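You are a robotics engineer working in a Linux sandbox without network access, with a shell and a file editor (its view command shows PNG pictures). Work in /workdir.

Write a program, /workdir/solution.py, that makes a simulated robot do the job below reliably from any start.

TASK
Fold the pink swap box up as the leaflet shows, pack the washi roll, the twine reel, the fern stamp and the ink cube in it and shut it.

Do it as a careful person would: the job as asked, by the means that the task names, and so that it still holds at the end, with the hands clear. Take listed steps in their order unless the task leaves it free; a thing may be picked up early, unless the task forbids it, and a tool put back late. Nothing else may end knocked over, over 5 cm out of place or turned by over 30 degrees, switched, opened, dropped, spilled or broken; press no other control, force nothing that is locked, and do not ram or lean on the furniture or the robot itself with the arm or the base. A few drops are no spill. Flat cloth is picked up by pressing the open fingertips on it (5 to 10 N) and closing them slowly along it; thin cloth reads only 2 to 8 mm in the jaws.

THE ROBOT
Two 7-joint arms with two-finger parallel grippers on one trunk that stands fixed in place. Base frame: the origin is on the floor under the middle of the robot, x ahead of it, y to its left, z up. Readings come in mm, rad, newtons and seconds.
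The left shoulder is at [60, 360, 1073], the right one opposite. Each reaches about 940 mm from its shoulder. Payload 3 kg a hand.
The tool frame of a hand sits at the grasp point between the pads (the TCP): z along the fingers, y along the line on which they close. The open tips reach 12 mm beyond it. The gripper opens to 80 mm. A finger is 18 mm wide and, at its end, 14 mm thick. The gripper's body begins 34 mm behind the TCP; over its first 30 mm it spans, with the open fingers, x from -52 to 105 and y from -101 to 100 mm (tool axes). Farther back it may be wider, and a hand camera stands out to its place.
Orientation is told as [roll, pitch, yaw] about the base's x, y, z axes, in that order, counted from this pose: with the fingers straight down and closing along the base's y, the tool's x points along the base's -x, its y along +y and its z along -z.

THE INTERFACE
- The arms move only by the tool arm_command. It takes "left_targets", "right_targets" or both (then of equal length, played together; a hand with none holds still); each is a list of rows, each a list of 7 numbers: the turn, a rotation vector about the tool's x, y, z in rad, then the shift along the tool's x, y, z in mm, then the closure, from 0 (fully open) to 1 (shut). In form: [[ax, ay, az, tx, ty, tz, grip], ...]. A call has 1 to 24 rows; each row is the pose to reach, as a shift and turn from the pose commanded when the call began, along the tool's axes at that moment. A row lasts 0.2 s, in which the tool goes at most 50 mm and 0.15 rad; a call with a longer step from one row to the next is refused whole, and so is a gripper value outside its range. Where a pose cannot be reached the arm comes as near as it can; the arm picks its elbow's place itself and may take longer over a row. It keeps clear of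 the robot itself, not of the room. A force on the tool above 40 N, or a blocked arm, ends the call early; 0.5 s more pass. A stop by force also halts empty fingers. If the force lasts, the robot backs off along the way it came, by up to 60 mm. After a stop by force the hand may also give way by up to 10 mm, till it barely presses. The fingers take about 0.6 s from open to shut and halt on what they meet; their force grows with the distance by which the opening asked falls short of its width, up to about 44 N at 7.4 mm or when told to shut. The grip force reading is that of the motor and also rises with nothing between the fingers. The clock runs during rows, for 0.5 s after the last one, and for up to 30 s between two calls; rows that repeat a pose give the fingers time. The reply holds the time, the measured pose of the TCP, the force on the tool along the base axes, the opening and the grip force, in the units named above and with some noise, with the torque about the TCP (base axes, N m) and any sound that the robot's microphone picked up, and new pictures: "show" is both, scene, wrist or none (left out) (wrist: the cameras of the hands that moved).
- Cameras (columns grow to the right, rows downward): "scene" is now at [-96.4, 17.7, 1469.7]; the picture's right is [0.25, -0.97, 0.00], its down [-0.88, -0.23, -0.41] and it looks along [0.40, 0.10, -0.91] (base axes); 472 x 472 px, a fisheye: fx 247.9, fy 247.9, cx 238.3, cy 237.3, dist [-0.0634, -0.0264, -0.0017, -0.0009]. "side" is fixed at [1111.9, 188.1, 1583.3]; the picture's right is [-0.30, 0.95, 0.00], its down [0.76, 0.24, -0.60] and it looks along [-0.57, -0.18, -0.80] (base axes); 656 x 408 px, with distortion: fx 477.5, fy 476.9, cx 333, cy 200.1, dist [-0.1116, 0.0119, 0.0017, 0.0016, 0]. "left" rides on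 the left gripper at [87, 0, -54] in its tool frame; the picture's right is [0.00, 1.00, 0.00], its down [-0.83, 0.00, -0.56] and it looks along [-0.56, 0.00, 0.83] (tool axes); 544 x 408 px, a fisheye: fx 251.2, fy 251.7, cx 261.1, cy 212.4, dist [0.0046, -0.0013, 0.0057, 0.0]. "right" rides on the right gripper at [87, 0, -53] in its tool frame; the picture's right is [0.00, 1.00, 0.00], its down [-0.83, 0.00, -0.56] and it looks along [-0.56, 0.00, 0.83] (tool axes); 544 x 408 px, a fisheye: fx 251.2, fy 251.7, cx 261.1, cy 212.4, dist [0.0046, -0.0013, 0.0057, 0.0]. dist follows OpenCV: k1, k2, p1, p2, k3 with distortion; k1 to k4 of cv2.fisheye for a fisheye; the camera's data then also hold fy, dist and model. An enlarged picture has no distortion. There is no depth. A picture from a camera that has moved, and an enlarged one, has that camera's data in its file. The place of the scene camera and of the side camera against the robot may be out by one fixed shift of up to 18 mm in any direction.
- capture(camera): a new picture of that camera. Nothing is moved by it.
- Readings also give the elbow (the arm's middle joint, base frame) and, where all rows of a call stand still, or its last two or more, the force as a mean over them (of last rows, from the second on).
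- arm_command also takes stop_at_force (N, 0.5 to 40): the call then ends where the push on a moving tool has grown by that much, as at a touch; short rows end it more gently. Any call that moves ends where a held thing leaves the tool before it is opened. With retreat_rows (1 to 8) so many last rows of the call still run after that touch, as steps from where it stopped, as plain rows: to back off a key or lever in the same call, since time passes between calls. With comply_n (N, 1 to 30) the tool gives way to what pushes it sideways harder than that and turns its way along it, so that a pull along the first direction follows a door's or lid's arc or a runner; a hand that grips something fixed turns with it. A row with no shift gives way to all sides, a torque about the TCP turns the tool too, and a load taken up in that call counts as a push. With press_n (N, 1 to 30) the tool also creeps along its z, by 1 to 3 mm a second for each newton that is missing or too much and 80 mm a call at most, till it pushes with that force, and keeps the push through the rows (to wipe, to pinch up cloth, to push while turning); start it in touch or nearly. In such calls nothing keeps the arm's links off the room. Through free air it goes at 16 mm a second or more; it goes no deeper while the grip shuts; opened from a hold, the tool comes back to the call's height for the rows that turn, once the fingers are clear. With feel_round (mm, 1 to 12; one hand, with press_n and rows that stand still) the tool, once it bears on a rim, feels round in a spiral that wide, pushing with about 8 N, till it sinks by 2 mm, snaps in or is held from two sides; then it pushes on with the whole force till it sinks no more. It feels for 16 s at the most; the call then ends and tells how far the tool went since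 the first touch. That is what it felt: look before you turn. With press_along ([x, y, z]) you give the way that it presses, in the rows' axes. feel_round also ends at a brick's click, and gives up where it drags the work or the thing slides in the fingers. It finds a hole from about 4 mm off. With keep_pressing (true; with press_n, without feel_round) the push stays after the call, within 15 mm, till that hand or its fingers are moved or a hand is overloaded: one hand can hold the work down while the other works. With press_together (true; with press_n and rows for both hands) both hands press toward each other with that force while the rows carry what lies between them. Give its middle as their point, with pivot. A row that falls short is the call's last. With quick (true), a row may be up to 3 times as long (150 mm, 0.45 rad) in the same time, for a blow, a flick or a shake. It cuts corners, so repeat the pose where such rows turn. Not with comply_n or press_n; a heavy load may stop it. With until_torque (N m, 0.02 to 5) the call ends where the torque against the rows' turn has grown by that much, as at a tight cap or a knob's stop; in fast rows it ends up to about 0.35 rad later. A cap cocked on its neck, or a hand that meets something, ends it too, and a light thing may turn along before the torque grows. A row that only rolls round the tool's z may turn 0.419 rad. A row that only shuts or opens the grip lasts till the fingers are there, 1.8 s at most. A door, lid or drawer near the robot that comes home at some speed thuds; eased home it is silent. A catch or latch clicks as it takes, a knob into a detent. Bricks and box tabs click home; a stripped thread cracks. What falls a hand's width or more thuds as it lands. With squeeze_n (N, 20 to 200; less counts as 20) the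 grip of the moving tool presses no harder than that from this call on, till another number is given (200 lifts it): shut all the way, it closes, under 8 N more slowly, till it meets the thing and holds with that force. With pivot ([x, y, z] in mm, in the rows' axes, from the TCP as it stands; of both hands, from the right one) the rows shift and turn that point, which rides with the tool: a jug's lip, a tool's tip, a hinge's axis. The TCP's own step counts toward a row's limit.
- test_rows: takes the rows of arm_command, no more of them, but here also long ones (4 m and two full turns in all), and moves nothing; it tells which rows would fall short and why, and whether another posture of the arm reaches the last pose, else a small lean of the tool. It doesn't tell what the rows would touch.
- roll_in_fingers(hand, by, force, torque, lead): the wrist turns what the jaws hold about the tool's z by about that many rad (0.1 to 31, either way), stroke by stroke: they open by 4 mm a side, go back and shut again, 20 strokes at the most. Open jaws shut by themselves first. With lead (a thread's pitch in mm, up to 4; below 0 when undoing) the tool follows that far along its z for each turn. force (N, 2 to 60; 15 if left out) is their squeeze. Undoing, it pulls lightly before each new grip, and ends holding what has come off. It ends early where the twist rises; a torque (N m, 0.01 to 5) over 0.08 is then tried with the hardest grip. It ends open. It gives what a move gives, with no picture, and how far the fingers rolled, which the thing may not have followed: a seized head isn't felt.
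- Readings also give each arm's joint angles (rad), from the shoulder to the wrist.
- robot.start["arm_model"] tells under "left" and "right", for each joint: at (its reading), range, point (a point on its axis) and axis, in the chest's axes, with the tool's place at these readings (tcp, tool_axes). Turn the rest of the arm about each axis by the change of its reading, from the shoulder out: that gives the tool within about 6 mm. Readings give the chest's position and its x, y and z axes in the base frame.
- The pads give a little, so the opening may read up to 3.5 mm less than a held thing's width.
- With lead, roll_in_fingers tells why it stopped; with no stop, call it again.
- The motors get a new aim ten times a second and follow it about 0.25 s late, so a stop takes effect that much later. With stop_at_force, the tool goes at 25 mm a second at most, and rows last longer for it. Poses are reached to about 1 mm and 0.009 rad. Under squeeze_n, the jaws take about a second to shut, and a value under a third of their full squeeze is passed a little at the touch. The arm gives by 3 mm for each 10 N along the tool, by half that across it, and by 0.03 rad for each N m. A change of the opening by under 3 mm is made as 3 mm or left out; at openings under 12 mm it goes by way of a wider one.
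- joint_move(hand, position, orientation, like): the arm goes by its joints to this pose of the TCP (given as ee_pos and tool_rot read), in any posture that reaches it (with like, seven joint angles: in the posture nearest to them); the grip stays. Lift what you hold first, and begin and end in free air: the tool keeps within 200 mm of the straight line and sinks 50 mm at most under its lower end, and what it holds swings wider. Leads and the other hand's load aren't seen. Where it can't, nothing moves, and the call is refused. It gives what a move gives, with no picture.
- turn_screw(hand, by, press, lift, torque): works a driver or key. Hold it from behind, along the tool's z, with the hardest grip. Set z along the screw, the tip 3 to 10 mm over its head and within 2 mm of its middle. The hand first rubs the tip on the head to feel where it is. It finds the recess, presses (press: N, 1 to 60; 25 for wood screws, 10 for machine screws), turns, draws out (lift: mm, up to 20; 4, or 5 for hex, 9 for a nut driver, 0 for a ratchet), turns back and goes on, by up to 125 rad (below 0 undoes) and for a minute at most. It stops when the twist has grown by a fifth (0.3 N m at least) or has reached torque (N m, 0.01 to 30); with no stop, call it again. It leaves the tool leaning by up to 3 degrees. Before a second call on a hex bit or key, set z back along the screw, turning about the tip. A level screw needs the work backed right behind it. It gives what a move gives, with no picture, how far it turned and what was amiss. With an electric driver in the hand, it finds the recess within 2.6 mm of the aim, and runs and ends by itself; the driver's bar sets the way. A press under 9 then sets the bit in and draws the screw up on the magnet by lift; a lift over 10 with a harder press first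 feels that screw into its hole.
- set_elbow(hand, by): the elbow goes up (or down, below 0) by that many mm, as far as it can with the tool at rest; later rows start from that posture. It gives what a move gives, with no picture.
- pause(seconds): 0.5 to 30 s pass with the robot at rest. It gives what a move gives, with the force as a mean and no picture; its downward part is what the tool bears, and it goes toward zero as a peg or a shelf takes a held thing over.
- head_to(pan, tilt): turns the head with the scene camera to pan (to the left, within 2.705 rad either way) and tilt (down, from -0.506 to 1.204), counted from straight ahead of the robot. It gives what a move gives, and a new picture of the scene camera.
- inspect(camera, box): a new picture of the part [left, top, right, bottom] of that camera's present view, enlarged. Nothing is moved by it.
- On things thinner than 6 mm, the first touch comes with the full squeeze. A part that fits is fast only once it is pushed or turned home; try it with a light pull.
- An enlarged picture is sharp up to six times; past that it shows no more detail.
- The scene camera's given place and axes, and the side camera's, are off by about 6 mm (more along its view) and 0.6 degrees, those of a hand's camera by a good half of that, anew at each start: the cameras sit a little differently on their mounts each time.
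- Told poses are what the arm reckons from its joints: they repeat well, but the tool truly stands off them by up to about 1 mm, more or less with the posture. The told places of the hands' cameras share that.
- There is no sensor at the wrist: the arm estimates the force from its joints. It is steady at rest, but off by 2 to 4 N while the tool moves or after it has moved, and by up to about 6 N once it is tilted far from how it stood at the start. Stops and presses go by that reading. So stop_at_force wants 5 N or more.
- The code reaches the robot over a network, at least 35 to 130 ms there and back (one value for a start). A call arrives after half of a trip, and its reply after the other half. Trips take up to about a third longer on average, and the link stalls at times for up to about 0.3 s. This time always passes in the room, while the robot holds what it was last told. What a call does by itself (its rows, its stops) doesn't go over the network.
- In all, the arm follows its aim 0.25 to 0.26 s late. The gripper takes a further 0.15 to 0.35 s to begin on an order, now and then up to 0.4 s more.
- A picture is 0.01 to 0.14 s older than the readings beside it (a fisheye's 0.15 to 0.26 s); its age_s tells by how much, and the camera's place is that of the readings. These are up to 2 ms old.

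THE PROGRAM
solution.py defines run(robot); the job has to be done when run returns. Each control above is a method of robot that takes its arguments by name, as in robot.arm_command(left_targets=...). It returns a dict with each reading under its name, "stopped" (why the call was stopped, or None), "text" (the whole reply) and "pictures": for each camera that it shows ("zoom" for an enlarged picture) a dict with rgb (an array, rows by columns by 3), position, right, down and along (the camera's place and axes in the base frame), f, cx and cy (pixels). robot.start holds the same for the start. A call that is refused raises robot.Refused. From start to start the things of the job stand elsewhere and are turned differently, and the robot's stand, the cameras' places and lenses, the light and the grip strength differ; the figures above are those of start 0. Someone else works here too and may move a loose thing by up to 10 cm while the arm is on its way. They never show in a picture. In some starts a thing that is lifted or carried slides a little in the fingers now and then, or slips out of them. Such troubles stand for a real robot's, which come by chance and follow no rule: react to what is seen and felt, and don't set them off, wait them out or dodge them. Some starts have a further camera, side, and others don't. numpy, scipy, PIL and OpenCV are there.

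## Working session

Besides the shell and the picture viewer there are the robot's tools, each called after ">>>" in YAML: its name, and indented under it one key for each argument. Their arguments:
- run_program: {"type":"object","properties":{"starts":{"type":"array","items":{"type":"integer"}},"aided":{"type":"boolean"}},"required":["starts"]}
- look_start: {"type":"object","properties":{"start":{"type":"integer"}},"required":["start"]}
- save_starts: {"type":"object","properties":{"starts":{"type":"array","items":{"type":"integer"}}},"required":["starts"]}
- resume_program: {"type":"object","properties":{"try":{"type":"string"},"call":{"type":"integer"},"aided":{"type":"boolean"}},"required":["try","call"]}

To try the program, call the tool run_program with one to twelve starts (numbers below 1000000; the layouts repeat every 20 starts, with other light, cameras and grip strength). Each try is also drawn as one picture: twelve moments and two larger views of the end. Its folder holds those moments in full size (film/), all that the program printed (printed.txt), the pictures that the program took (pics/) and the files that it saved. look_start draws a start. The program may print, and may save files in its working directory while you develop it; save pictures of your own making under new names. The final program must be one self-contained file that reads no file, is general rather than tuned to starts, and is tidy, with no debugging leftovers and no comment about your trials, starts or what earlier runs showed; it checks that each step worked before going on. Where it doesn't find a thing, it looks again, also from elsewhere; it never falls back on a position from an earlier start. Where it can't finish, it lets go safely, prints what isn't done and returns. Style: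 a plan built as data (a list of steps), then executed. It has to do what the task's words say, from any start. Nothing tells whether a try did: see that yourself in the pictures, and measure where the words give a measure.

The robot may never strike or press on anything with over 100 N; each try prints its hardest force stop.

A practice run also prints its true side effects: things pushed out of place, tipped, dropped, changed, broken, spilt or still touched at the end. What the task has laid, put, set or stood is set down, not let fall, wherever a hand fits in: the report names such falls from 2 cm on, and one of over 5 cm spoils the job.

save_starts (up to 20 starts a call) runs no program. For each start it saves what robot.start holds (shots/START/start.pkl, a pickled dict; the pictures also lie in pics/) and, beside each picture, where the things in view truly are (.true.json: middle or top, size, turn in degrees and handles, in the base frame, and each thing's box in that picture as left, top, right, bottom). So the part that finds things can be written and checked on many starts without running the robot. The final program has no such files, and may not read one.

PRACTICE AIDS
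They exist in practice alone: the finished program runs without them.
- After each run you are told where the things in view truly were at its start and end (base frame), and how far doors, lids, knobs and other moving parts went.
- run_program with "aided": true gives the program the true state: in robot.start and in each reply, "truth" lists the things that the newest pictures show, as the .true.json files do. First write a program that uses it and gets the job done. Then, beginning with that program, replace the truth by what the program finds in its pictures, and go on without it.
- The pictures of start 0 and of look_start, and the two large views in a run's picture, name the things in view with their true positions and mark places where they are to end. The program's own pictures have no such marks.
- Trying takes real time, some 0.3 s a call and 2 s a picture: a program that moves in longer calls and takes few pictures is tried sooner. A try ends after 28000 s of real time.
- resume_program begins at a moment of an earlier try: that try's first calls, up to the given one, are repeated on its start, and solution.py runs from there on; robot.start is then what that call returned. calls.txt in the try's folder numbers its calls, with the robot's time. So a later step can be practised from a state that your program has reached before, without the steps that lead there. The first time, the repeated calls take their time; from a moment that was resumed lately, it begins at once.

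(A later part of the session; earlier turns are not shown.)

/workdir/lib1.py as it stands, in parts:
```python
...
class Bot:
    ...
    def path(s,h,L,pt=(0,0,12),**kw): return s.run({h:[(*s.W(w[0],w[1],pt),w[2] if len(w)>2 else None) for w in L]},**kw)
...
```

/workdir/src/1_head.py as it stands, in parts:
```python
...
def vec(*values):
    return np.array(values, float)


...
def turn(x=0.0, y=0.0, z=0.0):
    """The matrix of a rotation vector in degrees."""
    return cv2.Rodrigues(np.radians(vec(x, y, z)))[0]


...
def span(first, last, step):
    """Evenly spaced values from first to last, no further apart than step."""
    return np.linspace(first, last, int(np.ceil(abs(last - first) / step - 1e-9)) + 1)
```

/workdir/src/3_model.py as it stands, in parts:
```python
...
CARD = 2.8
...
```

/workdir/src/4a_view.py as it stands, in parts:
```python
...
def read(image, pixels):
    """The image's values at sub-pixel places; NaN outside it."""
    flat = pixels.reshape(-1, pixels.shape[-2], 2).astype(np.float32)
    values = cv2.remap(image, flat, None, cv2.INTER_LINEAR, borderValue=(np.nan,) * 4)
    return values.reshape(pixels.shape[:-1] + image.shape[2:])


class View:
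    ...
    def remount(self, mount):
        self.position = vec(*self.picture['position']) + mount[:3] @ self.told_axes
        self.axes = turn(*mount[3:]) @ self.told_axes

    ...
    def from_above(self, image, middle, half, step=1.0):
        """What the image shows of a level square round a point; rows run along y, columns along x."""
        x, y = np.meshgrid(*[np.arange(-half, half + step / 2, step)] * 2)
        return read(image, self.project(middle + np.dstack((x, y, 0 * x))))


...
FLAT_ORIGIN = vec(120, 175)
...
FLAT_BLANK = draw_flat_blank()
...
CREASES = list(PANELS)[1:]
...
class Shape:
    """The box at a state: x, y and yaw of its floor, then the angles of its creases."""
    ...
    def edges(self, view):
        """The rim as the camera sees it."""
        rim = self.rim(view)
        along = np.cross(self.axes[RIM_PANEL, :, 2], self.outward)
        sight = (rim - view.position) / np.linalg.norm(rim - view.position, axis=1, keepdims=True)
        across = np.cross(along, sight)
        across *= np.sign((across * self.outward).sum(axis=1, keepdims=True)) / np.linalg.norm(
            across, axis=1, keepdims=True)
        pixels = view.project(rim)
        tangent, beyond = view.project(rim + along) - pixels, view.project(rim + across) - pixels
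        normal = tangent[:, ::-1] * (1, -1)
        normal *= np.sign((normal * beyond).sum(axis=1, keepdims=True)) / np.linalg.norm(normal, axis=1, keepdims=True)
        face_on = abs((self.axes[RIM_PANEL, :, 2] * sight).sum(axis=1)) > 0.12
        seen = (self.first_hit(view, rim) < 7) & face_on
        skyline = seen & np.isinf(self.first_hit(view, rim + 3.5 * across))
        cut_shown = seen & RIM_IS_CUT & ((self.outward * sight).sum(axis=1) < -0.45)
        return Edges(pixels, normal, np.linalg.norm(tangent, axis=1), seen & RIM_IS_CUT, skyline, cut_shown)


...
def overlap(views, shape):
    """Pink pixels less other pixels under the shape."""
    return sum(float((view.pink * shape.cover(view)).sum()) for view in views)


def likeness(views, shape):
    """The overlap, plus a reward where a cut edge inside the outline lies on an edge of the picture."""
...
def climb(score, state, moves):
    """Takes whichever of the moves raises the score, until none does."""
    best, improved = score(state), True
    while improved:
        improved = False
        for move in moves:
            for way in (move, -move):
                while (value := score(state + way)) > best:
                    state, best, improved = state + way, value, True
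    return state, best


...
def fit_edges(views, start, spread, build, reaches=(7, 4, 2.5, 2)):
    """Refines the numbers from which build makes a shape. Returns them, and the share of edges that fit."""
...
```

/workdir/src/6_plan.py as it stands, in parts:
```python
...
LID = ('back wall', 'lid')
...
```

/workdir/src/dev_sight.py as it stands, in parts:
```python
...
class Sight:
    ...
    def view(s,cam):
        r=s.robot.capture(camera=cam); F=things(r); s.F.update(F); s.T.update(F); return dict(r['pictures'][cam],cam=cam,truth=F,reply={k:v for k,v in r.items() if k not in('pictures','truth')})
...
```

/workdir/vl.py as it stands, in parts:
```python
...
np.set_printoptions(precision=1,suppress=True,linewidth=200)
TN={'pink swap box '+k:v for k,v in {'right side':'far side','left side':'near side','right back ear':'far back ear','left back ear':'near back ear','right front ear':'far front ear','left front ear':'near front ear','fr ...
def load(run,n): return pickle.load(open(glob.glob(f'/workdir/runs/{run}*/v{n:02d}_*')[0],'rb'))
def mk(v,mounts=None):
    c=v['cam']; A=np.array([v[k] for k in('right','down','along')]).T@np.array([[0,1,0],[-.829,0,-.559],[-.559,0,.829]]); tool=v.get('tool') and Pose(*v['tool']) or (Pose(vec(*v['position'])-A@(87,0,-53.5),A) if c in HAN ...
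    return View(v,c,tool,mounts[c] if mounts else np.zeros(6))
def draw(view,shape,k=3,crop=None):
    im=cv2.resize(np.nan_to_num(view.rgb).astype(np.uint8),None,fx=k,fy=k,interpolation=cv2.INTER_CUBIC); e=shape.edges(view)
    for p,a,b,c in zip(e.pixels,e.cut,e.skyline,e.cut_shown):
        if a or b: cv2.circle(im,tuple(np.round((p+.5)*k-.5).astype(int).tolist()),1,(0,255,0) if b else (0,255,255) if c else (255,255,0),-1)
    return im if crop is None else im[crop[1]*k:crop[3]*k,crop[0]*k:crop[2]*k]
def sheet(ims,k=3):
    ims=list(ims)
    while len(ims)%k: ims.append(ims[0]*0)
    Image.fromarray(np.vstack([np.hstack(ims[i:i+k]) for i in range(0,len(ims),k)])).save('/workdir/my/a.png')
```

View /workdir/my/a.png

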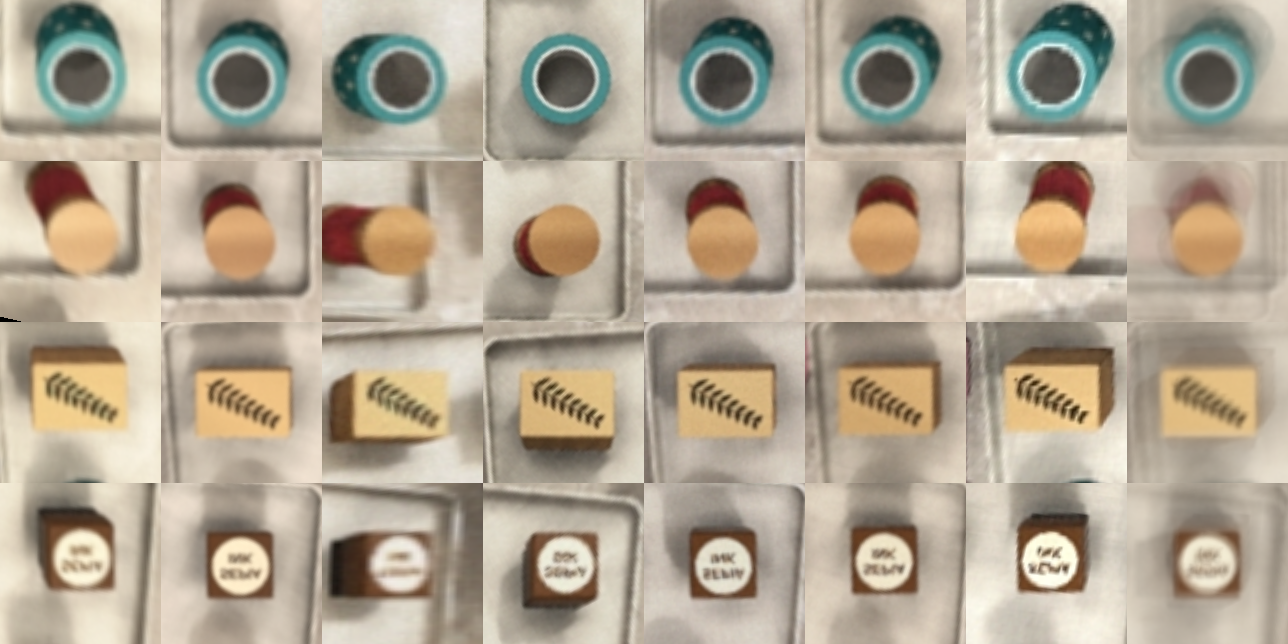

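```bash
cd /workdir; cat > /tmp/h.py <<'E'
import sys; sys.path.insert(0,'/workdir')
from vl import *
ims=[]
for run,e in [('053_start0',498),('054_start103',558),('054_start105',358)]:
    d=load(run,1)
    for v in map(mk,d['views']):
        im=np.nan_to_num(v.from_above(v.rgb,vec(e,d['place'][1]-60,760),360,2)).astype(np.uint8)[:,120:240+50].copy()
        c=((v.position[:2]-(e-120,d['place'][1]-420))/2).astype(int); cv2.circle(im,(int(c[0]),int(c[1])),3,(0,255,0),-1); im[::10,60]=(255,0,0)
        ims.append(im)
sheet(ims,7)
E
python3 /tmp/h.py
```

```text
(no output)
```

View /workdir/my/a.png

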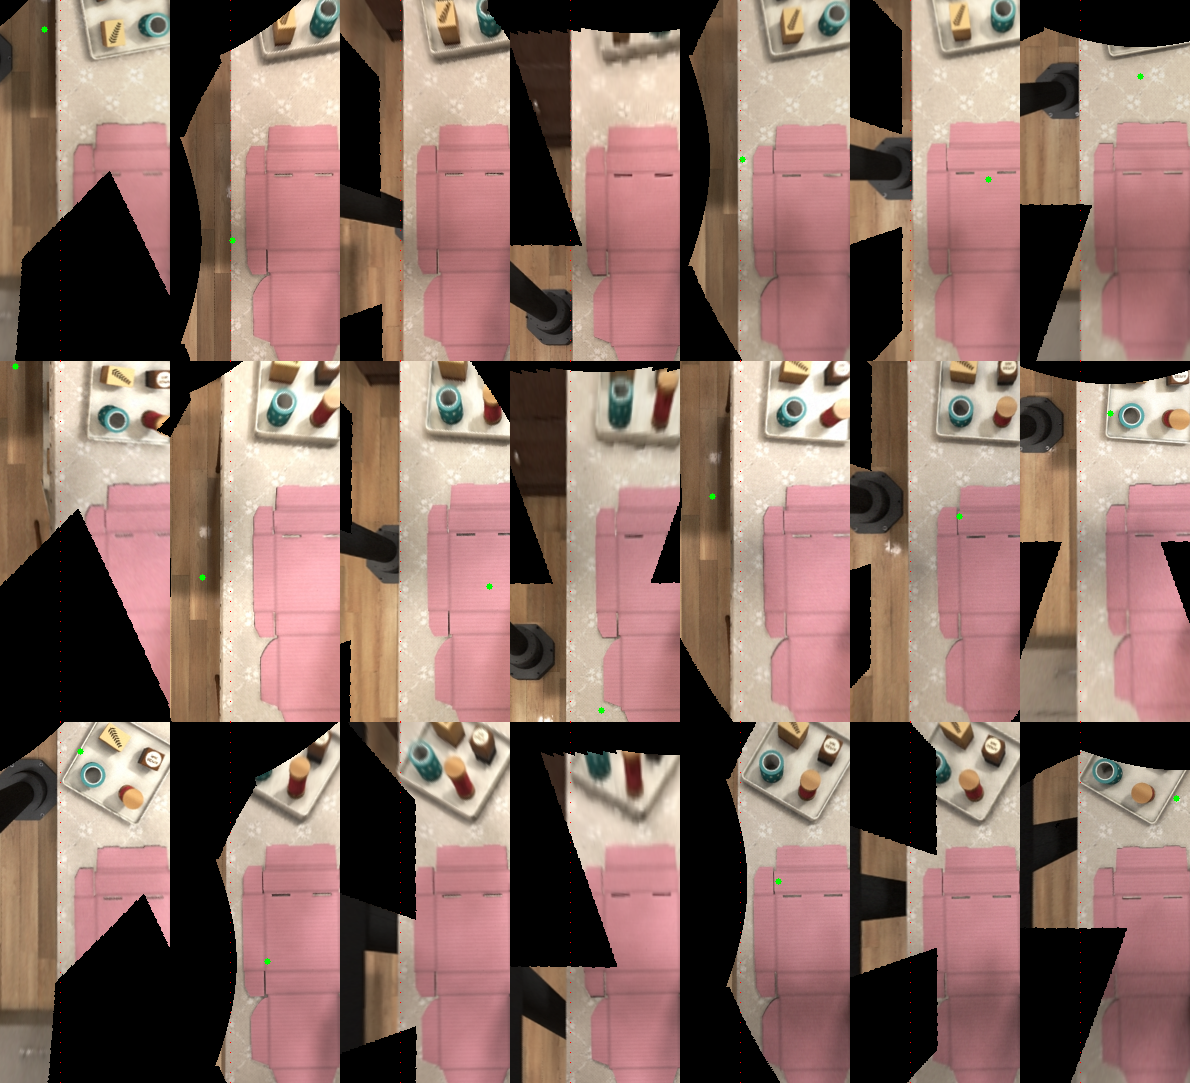

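```bash
cd /workdir; cat > /tmp/i.py <<'E'
import sys; sys.path.insert(0,'/workdir')
from vl import *
def mounts(run):
    d=load(run,1); views=[mk(v) for v in d['views']]
    def build(n):
        for v in views: v.remount(n[4:10] if v.camera=='left' else n[10:16])
        return Shape(np.r_[n[:3],np.zeros(14)],n[3])
    n,sh=fit_edges(views,np.r_[d['place'],760,np.zeros(12)],vec(20,20,10,.01,*([3,3,3,.4,.4,.4]*2)),build)
    return dict(left=n[4:10],right=n[10:])
if __name__=='__main__':
    run='053_start0'; M=mounts(run); ims=[]
    for n in map(int,sys.argv[1].split(',')):
        d=load(run,n); s=Shape(np.r_[d['place'],[d['angles'][k] for k in CREASES]],760)
        ims+=[draw(mk(v,M),s,2,(130,20,400,290)) for v in d['views']]
    sheet(ims,4)
E
python3 /tmp/i.py 7,8,10,11,16,27
```

```text
(no output)
```

View /workdir/my/a.png

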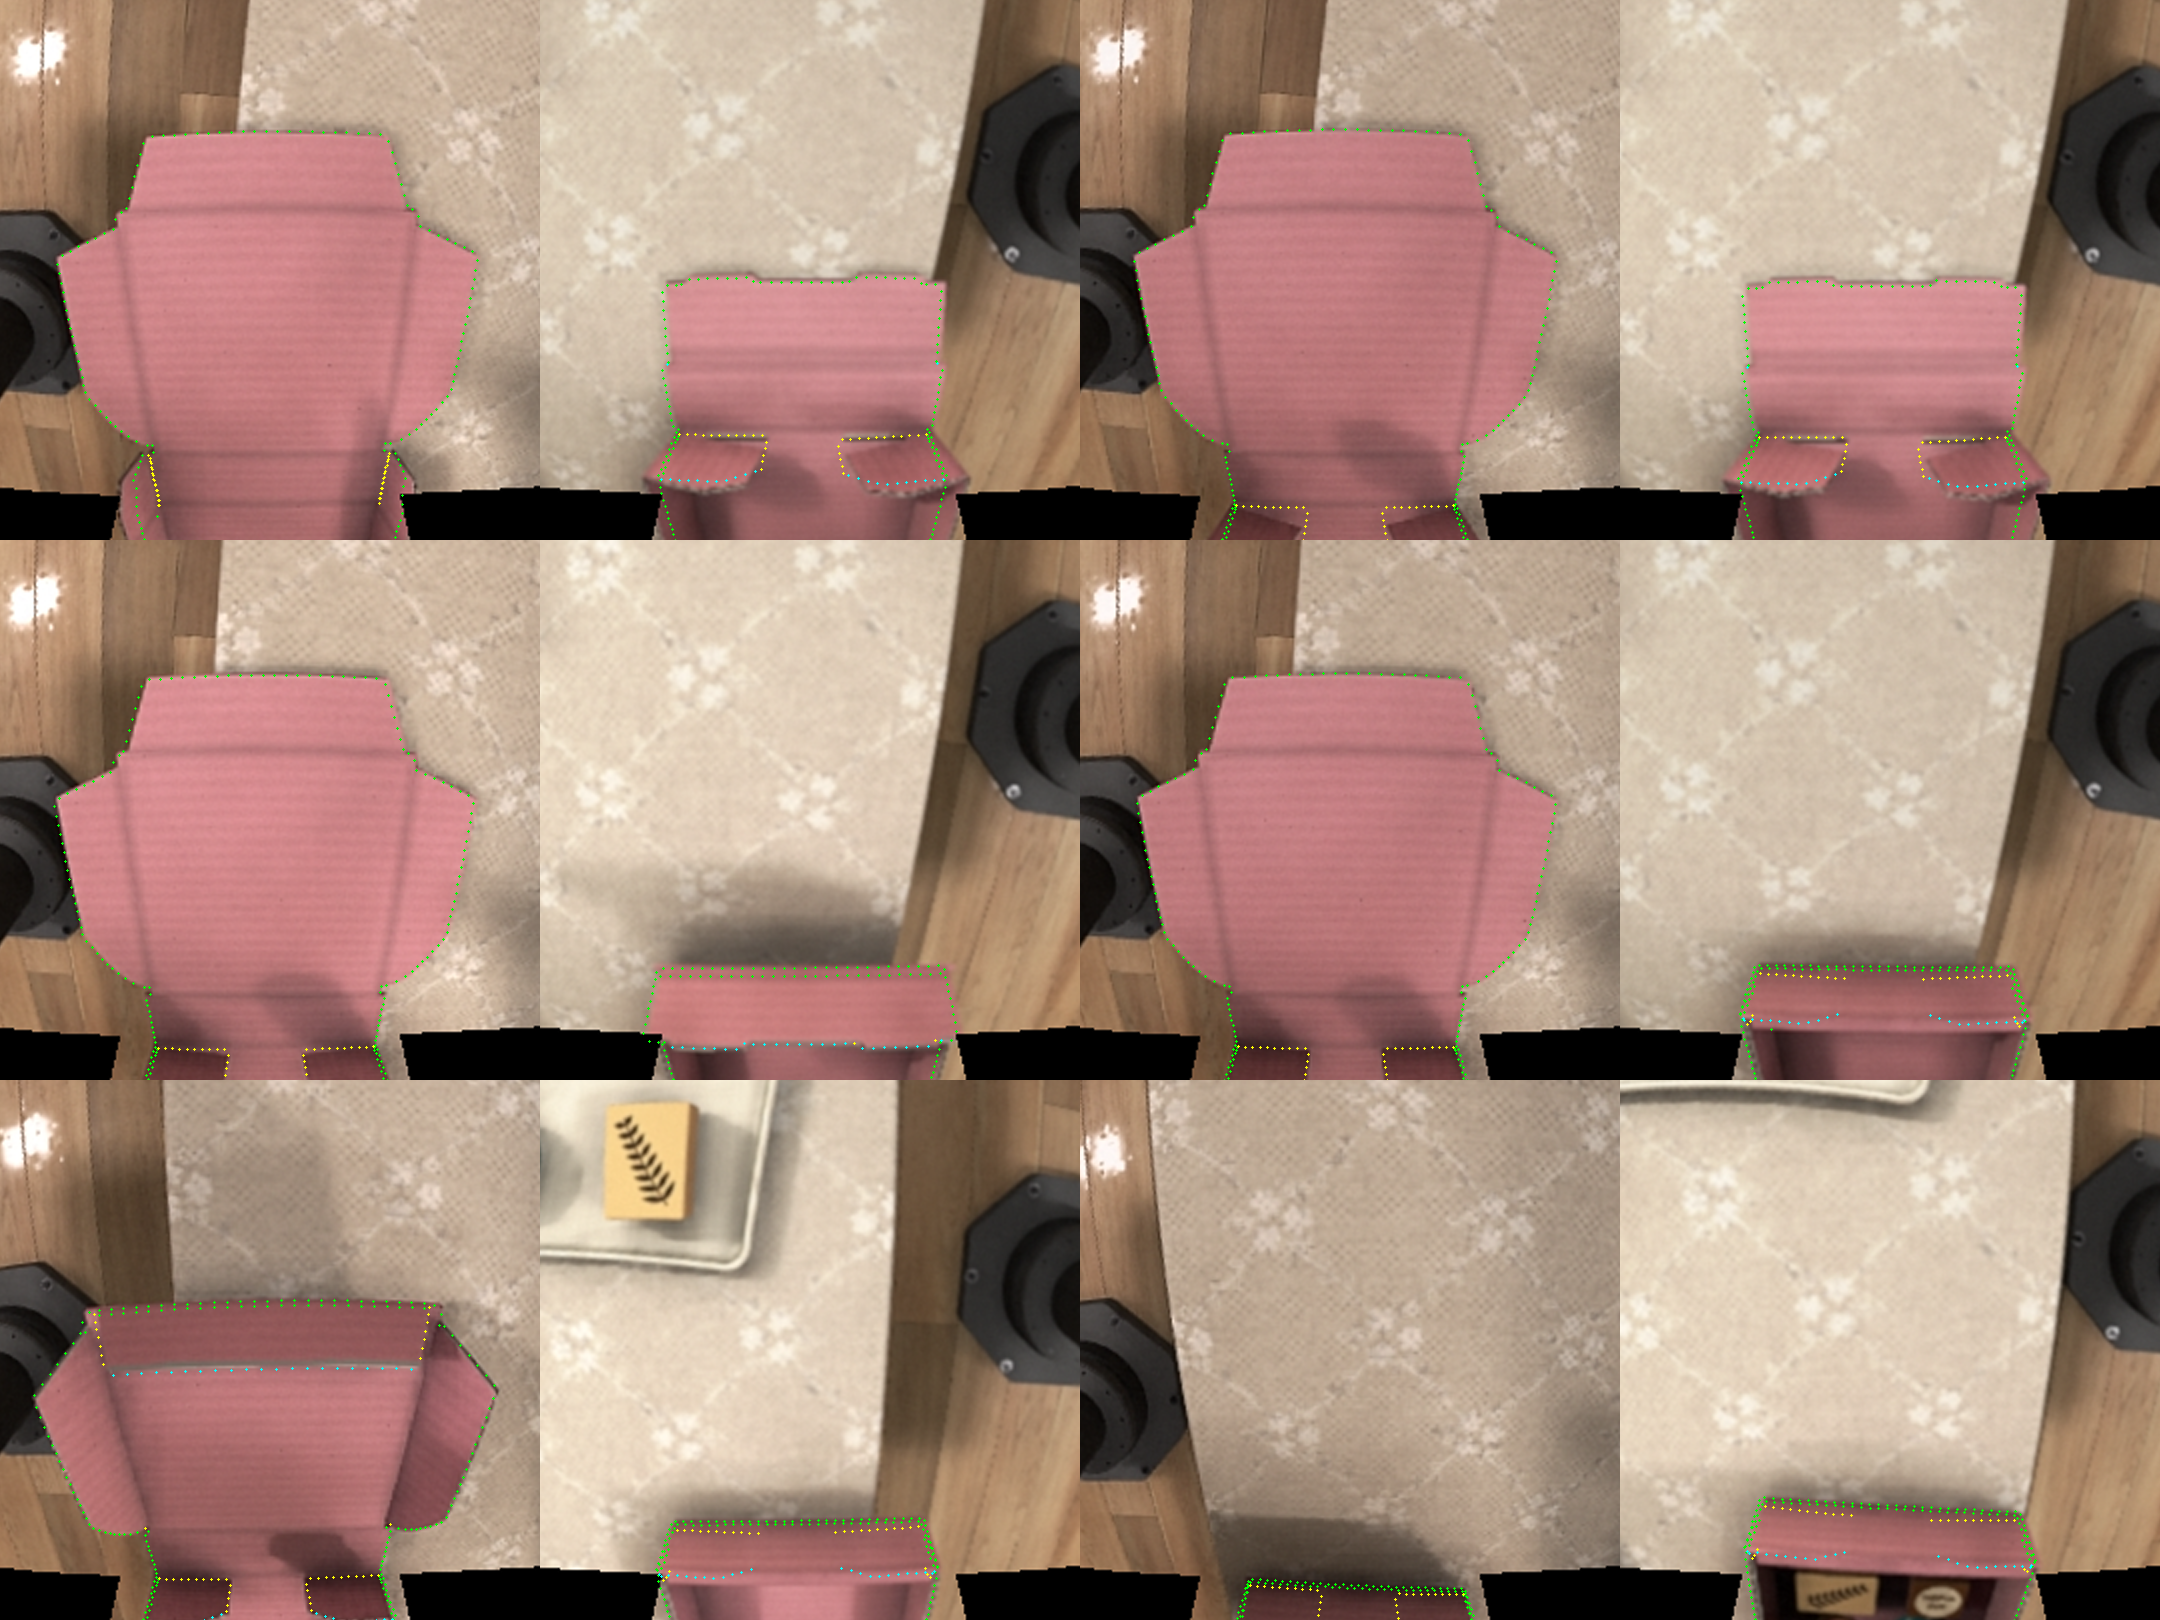

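```bash
cd /workdir; sed -i 's/seen = (self.first_hit(view, rim) < 7)/seen = (self.first_hit(view, rim) < 3)/' src/4a_view.py; cat > src/4b_sight.py <<'E'
def search_blank(views, table, middle, half, step):
    """The x, y and yaw at which the flat blank covers most pink, and the share of it that is pink."""
    tops = np.array([view.from_above(np.where(np.isnan(view.shade), np.nan, view.pink), vec(*middle[:2], table + CARD),
                                     half, step) for view in views])
    pink = (np.nansum(tops, axis=0) / np.maximum(np.isfinite(tops).sum(axis=0), 1)).astype(np.float32)
    grid = np.arange(-round(312 / step), round(312 / step) + 1) * step
    best = (-1.0, None)
    for yaw in span(-60, 60, step / 2):
        flat = np.dstack(np.meshgrid(grid, grid)) @ turn(z=yaw)[:2, :2] + FLAT_ORIGIN
        mask = np.minimum(cv2.remap(FLAT_BLANK, flat.astype(np.float32), None, cv2.INTER_NEAREST), 1)
        _, share, _, spot = cv2.minMaxLoc(cv2.filter2D(pink, -1, mask / mask.sum(), borderType=cv2.BORDER_CONSTANT))
        if share > best[0]:
            best = share, vec(*middle[:2] + vec(*spot) * step - half, yaw)
    return best[::-1]


def track_box(views, table, guesses, loose):
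    """The state of the box that explains the pictures best, and the share of its edges that fit."""
    unit = np.eye(len(guesses[0]))
    creases = [3 + CREASES.index(name) for name in loose]

    def moves(mm, degrees):
        return [unit[0] * mm, unit[1] * mm, unit[2] * mm / 3, (unit[2] / 3 + unit[0] / 3) * mm,
                *(unit[k] * degrees for k in creases)]

    def rough(state):
        return overlap(views, Shape(state, table))

    def fine(state):
        return likeness(views, Shape(state, table))

    state, _ = max((climb(rough, guess, moves(18, 0)[:4] + moves(6, 0)[:4] + moves(2, 6)) for guess in guesses),
                   key=lambda result: result[1])
    for _ in range(2):
        for k in creases:
            trials = [state + unit[k] * (angle - state[k]) for angle in span(-36, 135, 4.5)]
            state = max([state] + trials, key=fine)
        state, _ = climb(fine, state, moves(1, 2))
    spread = np.r_[3, 3, 1, np.full(len(CREASES), 1.0)]
    spread[creases] = 3
    state, shares = fit_edges(views, state, spread, lambda numbers: Shape(numbers, table), (3, 2))
    return state, min(shares)
E
cat > /tmp/j.py <<'E'
import sys; sys.path.insert(0,'/workdir'); sys.path.insert(0,'/tmp')
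from vl import *
from i import mounts
run='053_start0'; M=mounts(run)
S=('far side','near side');FE=('far front ear','near front ear');BE=('far back ear','near back ear');FW=('front wall','wall top','inner wall');LID=('back wall','lid');W=('far wing','near wing')
L={3:(),4:(),5:(S[0],FE[0],BE[0]),6:(S[1],FE[1],BE[1]),7:S+FE,8:S+BE,9:(),10:FW,11:FW+S,12:(),13:LID,14:LID+W[:1],15:LID+('tuck',),16:LID+W[1:]+('tuck',),17:LID,19:(),21:(),23:(),25:(),26:LID,27:LID+W+('tuck',),28:LID}
E={5:{S[0]:86},6:{S[1]:86},7:dict.fromkeys(FE,86),8:dict.fromkeys(BE,86),10:dict(zip(FW,(49,42,0))),11:dict.fromkeys(FW,90),27:{'back wall':90,'lid':60,'far wing':90,'near wing':90},28:{'lid':90}}
st=np.r_[load(run,1)['place'],np.zeros(14)]; ims=[]
for n in L:
    d=load(run,n); views=[mk(v,M) for v in d['views']]; tr=np.r_[d['place'],[d['angles'][k] for k in CREASES]]; t=time.time()
    ex=st.copy(); ex[:3]=tr[:3]+(6,-5,2)
    for k,a in E.get(n,{}).items(): ex[3+CREASES.index(k)]=a
    st,sh=track_box(views,760,[st,ex],L[n])
    print(n,st[:3]-tr[:3],'%.2f %.1fs'%(sh,time.time()-t),' '.join(f'{k}={st[3+i]:.0f}({tr[3+i]:.0f})' for i,k in enumerate(CREASES) if k in L[n] or abs(st[3+i]-tr[3+i])>4))
    if str(n) in sys.argv[1:]: ims+=[draw(v,Shape(st,760),2,(130,110,400,380)) for v in views]
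if ims: sheet(ims,4)
E
python3 /tmp/j.py 7 8 27 28
```

```text
3 [-0.  -0.2 -0.5] 0.97 0.5s 
4 [-0.4 -1.3 -0.5] 0.95 0.4s 
5 [-1.3 -1.6 -0.2] 0.98 2.0s far side=83(86) far front ear=0(-0) far back ear=1(-0)
6 [-0.8  0.  -0.4] 0.98 2.0s near side=84(86) near front ear=0(-1) near back ear=1(0)
7 [-1.2 -0.8 -0.3] 0.97 2.5s far side=72(86) near side=72(86) far front ear=86(86) near front ear=89(90)
8 [-1.1 -0.9 -0.3] 0.96 2.6s far side=72(86) near side=71(86) far back ear=87(86) near back ear=88(86)
9 [-1.1 -0.1 -0.6] 0.94 0.5s far side=72(86) near side=71(86)
10 [-0.9  0.4 -0.6] 0.62 2.3s front wall=47(49) wall top=45(42) inner wall=1(2) far side=72(86) near side=71(86)
11 [-1.1 -0.5 -0.4] 0.85 3.5s front wall=86(89) wall top=73(89) inner wall=94(90) far side=90(86) near side=89(86) far front ear=84(90)
12 [-0.8 -0.1 -0. ] 0.87 0.5s front wall=85(89) wall top=73(88) far front ear=84(90)
13 [-0.7 -1.2 -0.2] 0.88 1.8s wall top=73(86) back wall=6(6) lid=6(6) far front ear=83(90)
14 [-0.8 -0.4 -0.4] 0.90 2.2s wall top=73(86) back wall=7(7) lid=6(6) far front ear=83(90) far wing=55(54)
15 [-0.5 -0.1 -0.2] 0.70 2.3s front wall=85(89) wall top=72(86) back wall=17(8) lid=9(6) tuck=1(102) far front ear=83(90)
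16 [-0.9 -0.3 -0.2] 0.71 3.0s wall top=73(86) back wall=15(8) lid=11(6) tuck=6(96) far front ear=82(90) near wing=-33(56)
17 [-1.2  0.1 -0.2] 0.72 1.7s wall top=73(86) back wall=15(8) lid=11(6) tuck=6(96) far front ear=82(90) near wing=-33(56)
19 [-1.2 -0.5 -0.5] 0.70 0.5s wall top=72(86) back wall=15(8) lid=11(6) tuck=6(96) far front ear=82(90) near wing=-32(56)
21 [-1.1 -0.4 -0.4] 0.73 0.5s wall top=72(86) back wall=15(8) lid=11(6) tuck=6(96) far front ear=82(90) near wing=-32(56)
23 [-1.3 -0.4  0. ] 0.73 0.5s wall top=72(86) back wall=15(8) lid=11(6) tuck=6(96) far front ear=81(90) near wing=-32(56)
25 [-1.2 -0.1 -0.1] 0.73 0.5s wall top=72(86) back wall=15(8) lid=11(6) tuck=6(96) far front ear=81(90) near wing=-32(56)
26 [-1.1 -0.5 -0. ] 0.70 1.5s wall top=72(85) back wall=13(8) lid=13(6) tuck=6(96) far front ear=81(90) near wing=-32(56)
27 [-1.6  0.6 -0.5] 0.46 4.1s wall top=72(85) back wall=89(91) lid=71(61) tuck=9(98) far front ear=81(90) far wing=136(86) near wing=135(87)
28 [-1.  -0.2 -0.3] 0.66 1.6s wall top=71(85) back wall=93(91) lid=89(92) tuck=9(102) far side=93(86) near side=93(86) far front ear=81(90) far back ear=85(90) far wing=136(86) near wing=135(87)
```

```bash
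cd /workdir; python3 - <<'E'
p='src/4b_sight.py'; s=open(p).read()
i=s.index('def track_box')
s=s[:i]+'''def track_box(views, table, guesses, loose):
    """The state of the box that explains the pictures best, and the share of its edges that fit."""
    unit = np.eye(len(guesses[0]))
    creases = [3 + CREASES.index(name) for name in loose]

    def moves(mm, degrees=0):
        shifts = [unit[0] * mm, unit[1] * mm, unit[2] * mm / 3, (unit[2] + unit[0]) * mm / 3]
        bends = [unit[k] for k in creases] + [unit[k] - unit[k + 1] for k in creases if k + 1 in creases]
        return shifts + [bend * degrees for bend in bends if degrees]

    def rough(state):
        return overlap(views, Shape(state, table))

    def fine(state):
        return likeness(views, Shape(state, table))

    def scan(score, state, step):
        for k in creases:
            trials = [state + unit[k] * (angle - state[k]) for angle in span(-36, 135, step)]
            state = max([state] + trials, key=score)
        return state

    def approach(guess):
        state = climb(rough, guess, moves(18) + moves(6) + moves(2))
        return climb(fine, scan(fine, state, 9), moves(2, 5))

    state = max(map(approach, guesses), key=fine)
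    state = climb(fine, scan(fine, state, 4.5), moves(1, 2))
    spread = np.r_[3, 3, 1, np.full(len(CREASES), 1.0)]
    spread[creases] = 3
    state, shares = fit_edges(views, state, spread, lambda numbers: Shape(numbers, table), (3, 2))
    return state, min(shares)
'''
open(p,'w').write(s)
p='src/4a_view.py'; s=open(p).read()
s=s.replace("    return state, best\n","    return state\n")
open(p,'w').write(s)
p='/tmp/j.py'; s=open(p).read()
s=s.replace("E={5:{S[0]:86},6:{S[1]:86},","E={14:{W[0]:60},15:{'tuck':97},16:{W[1]:60},5:{S[0]:93},6:{S[1]:93},").replace("14:LID+W[:1],15:LID+('tuck',),16:LID+W[1:]+('tuck',)","14:W[:1]+LID,15:('tuck',)+LID,16:W[1:]+LID+('tuck',)").replace("dict(zip(FW,(49,42,0)))","{FW[0]:65}").replace("'lid':60","'lid':75").replace("7:S+FE,8:S+BE","7:FE+S,8:BE+S")
s=s.replace("[st,ex],L[n])","[st,ex] if 'x' not in sys.argv else [st],L[n])")
open(p,'w').write(s)
E
python3 /tmp/j.py 10 27 28; python3 /tmp/j.py x | cut -c1-150 | awk '$1==5||$1==6||$1==7||$1==8||$1==10||$1==11||$1==14||$1==15||$1==16||$1==27'
```

```text
3 [-0.  -0.2 -0.5] 0.97 0.6s 
4 [-0.4 -1.3 -0.5] 0.95 0.5s 
5 [-1.2 -1.6 -0.2] 0.98 2.7s far side=83(86) far front ear=0(-0) far back ear=1(-0)
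6 [-0.8  0.  -0.4] 0.98 2.4s near side=84(86) near front ear=0(-1) near back ear=1(0)
7 [-1.2 -0.8 -0.3] 0.97 3.6s far side=72(86) near side=71(86) far front ear=86(86) near front ear=89(90)
8 [-1.1 -0.9 -0.3] 0.96 2.8s far side=72(86) near side=71(86) far back ear=87(86) near back ear=88(86)
9 [-1.1 -0.2 -0.6] 0.94 0.6s far side=72(86) near side=71(86)
10 [-1.   0.4 -0.6] 0.51 2.4s front wall=70(49) wall top=-4(42) inner wall=1(2) far side=72(86) near side=71(86)
11 [-1.  -0.5 -0.4] 0.81 3.8s front wall=93(89) wall top=35(89) inner wall=122(90) far side=90(86) near side=89(86) far front ear=84(90)
12 [-0.7 -0.2 -0. ] 0.84 0.6s wall top=35(88) inner wall=122(91) far front ear=84(90)
13 [-0.6 -1.2 -0.2] 0.84 1.9s wall top=35(86) inner wall=122(92) back wall=6(6) lid=6(6) far front ear=83(90)
14 [-0.6 -0.5 -0.3] 0.84 2.4s wall top=35(86) inner wall=122(92) back wall=8(7) lid=5(6) far front ear=83(90) far wing=55(54)
15 [-0.3 -0.1 -0.3] 0.84 2.5s wall top=35(86) inner wall=123(92) back wall=9(8) lid=4(6) tuck=97(102) far front ear=83(90)
16 [-0.9 -0.4 -0.3] 0.82 3.0s wall top=36(86) inner wall=123(92) back wall=9(8) lid=4(6) tuck=91(96) far front ear=82(90) near wing=57(56)
17 [-1.1 -0.  -0.2] 0.84 1.9s front wall=94(89) wall top=36(86) inner wall=123(93) back wall=9(8) lid=4(6) tuck=91(96) far front ear=82(90)
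19 [-1.  -0.6 -0.6] 0.83 0.8s front wall=93(89) wall top=36(86) inner wall=123(93) tuck=91(96) far front ear=82(90)
21 [-1.1 -0.7 -0.6] 0.81 0.6s front wall=93(89) wall top=36(86) inner wall=123(93) tuck=91(96) far front ear=82(90)
23 [-1.1 -0.5 -0.2] 0.81 0.5s front wall=93(89) wall top=36(86) inner wall=123(93) tuck=91(96) far front ear=82(90)
25 [-0.9 -0.3 -0.2] 0.79 0.5s wall top=37(86) inner wall=123(93) tuck=91(96) far front ear=81(90)
26 [-0.9 -0.7 -0.1] 0.74 1.9s front wall=94(89) wall top=37(85) inner wall=123(94) back wall=9(8) lid=4(6) tuck=91(96) far front ear=81(90)
27 [-1.8 -1.8 -0.5] 0.56 4.4s front wall=93(89) wall top=37(85) inner wall=123(94) back wall=80(91) lid=72(61) tuck=81(98) far front ear=82(90) far wing=93(86) near wing=91(87)
28 [-1.2 -0.9 -0.3] 0.60 2.1s wall top=37(85) inner wall=123(94) back wall=93(91) lid=95(92) tuck=81(102) far side=93(86) near side=93(86) far front ear=82(90) far back ear=85(90) far wing=93(86) near wing=91(87)
5 [-1.3 -1.3 -0.2] 0.98 2.1s far side=83(86) far front ear=0(-0) far back ear=1(-0)
6 [-0.8  0.  -0.4] 0.98 2.0s near side=84(86) near front ear=0(-1) near back ear=1(0)
7 [-1.2 -0.9 -0.3] 0.97 2.3s far side=72(86) near side=72(86) far front ear=86(86) near front ear=89(90)
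8 [-1.1 -0.9 -0.3] 0.96 2.2s far side=72(86) near side=71(86) far back ear=87(86) near back ear=89(86)
10 [-1.1  0.4 -0.6] 0.51 2.1s front wall=70(49) wall top=-13(42) inner wall=11(2) far side=72(86) near side=71(86)
11 [-1.  -0.6 -0.4] 0.72 3.2s front wall=138(89) wall top=-25(89) inner wall=12(90) far side=90(86) near side=89(86) far front ear=84(90)
14 [-0.5 -1.  -0.3] 0.75 1.9s front wall=138(89) wall top=-25(86) inner wall=13(92) back wall=8(7) lid=5(6) far front ear=83(90) far wing=55(54)
15 [-0.4 -0.9 -0.3] 0.77 1.9s front wall=137(89) wall top=-25(86) inner wall=13(92) back wall=9(8) lid=4(6) tuck=98(102) far front ear=83(90)
16 [-0.8 -1.5 -0.2] 0.76 2.2s front wall=138(89) wall top=-25(86) inner wall=13(92) back wall=8(8) lid=4(6) tuck=92(96) far front ear=83(90) near wing
27 [-3.   3.  86.7] 0.12 3.1s front wall=138(89) wall top=-25(85) inner wall=13(94) back wall=116(91) lid=4(61) tuck=-36(98) near side=90(86) far fron
```

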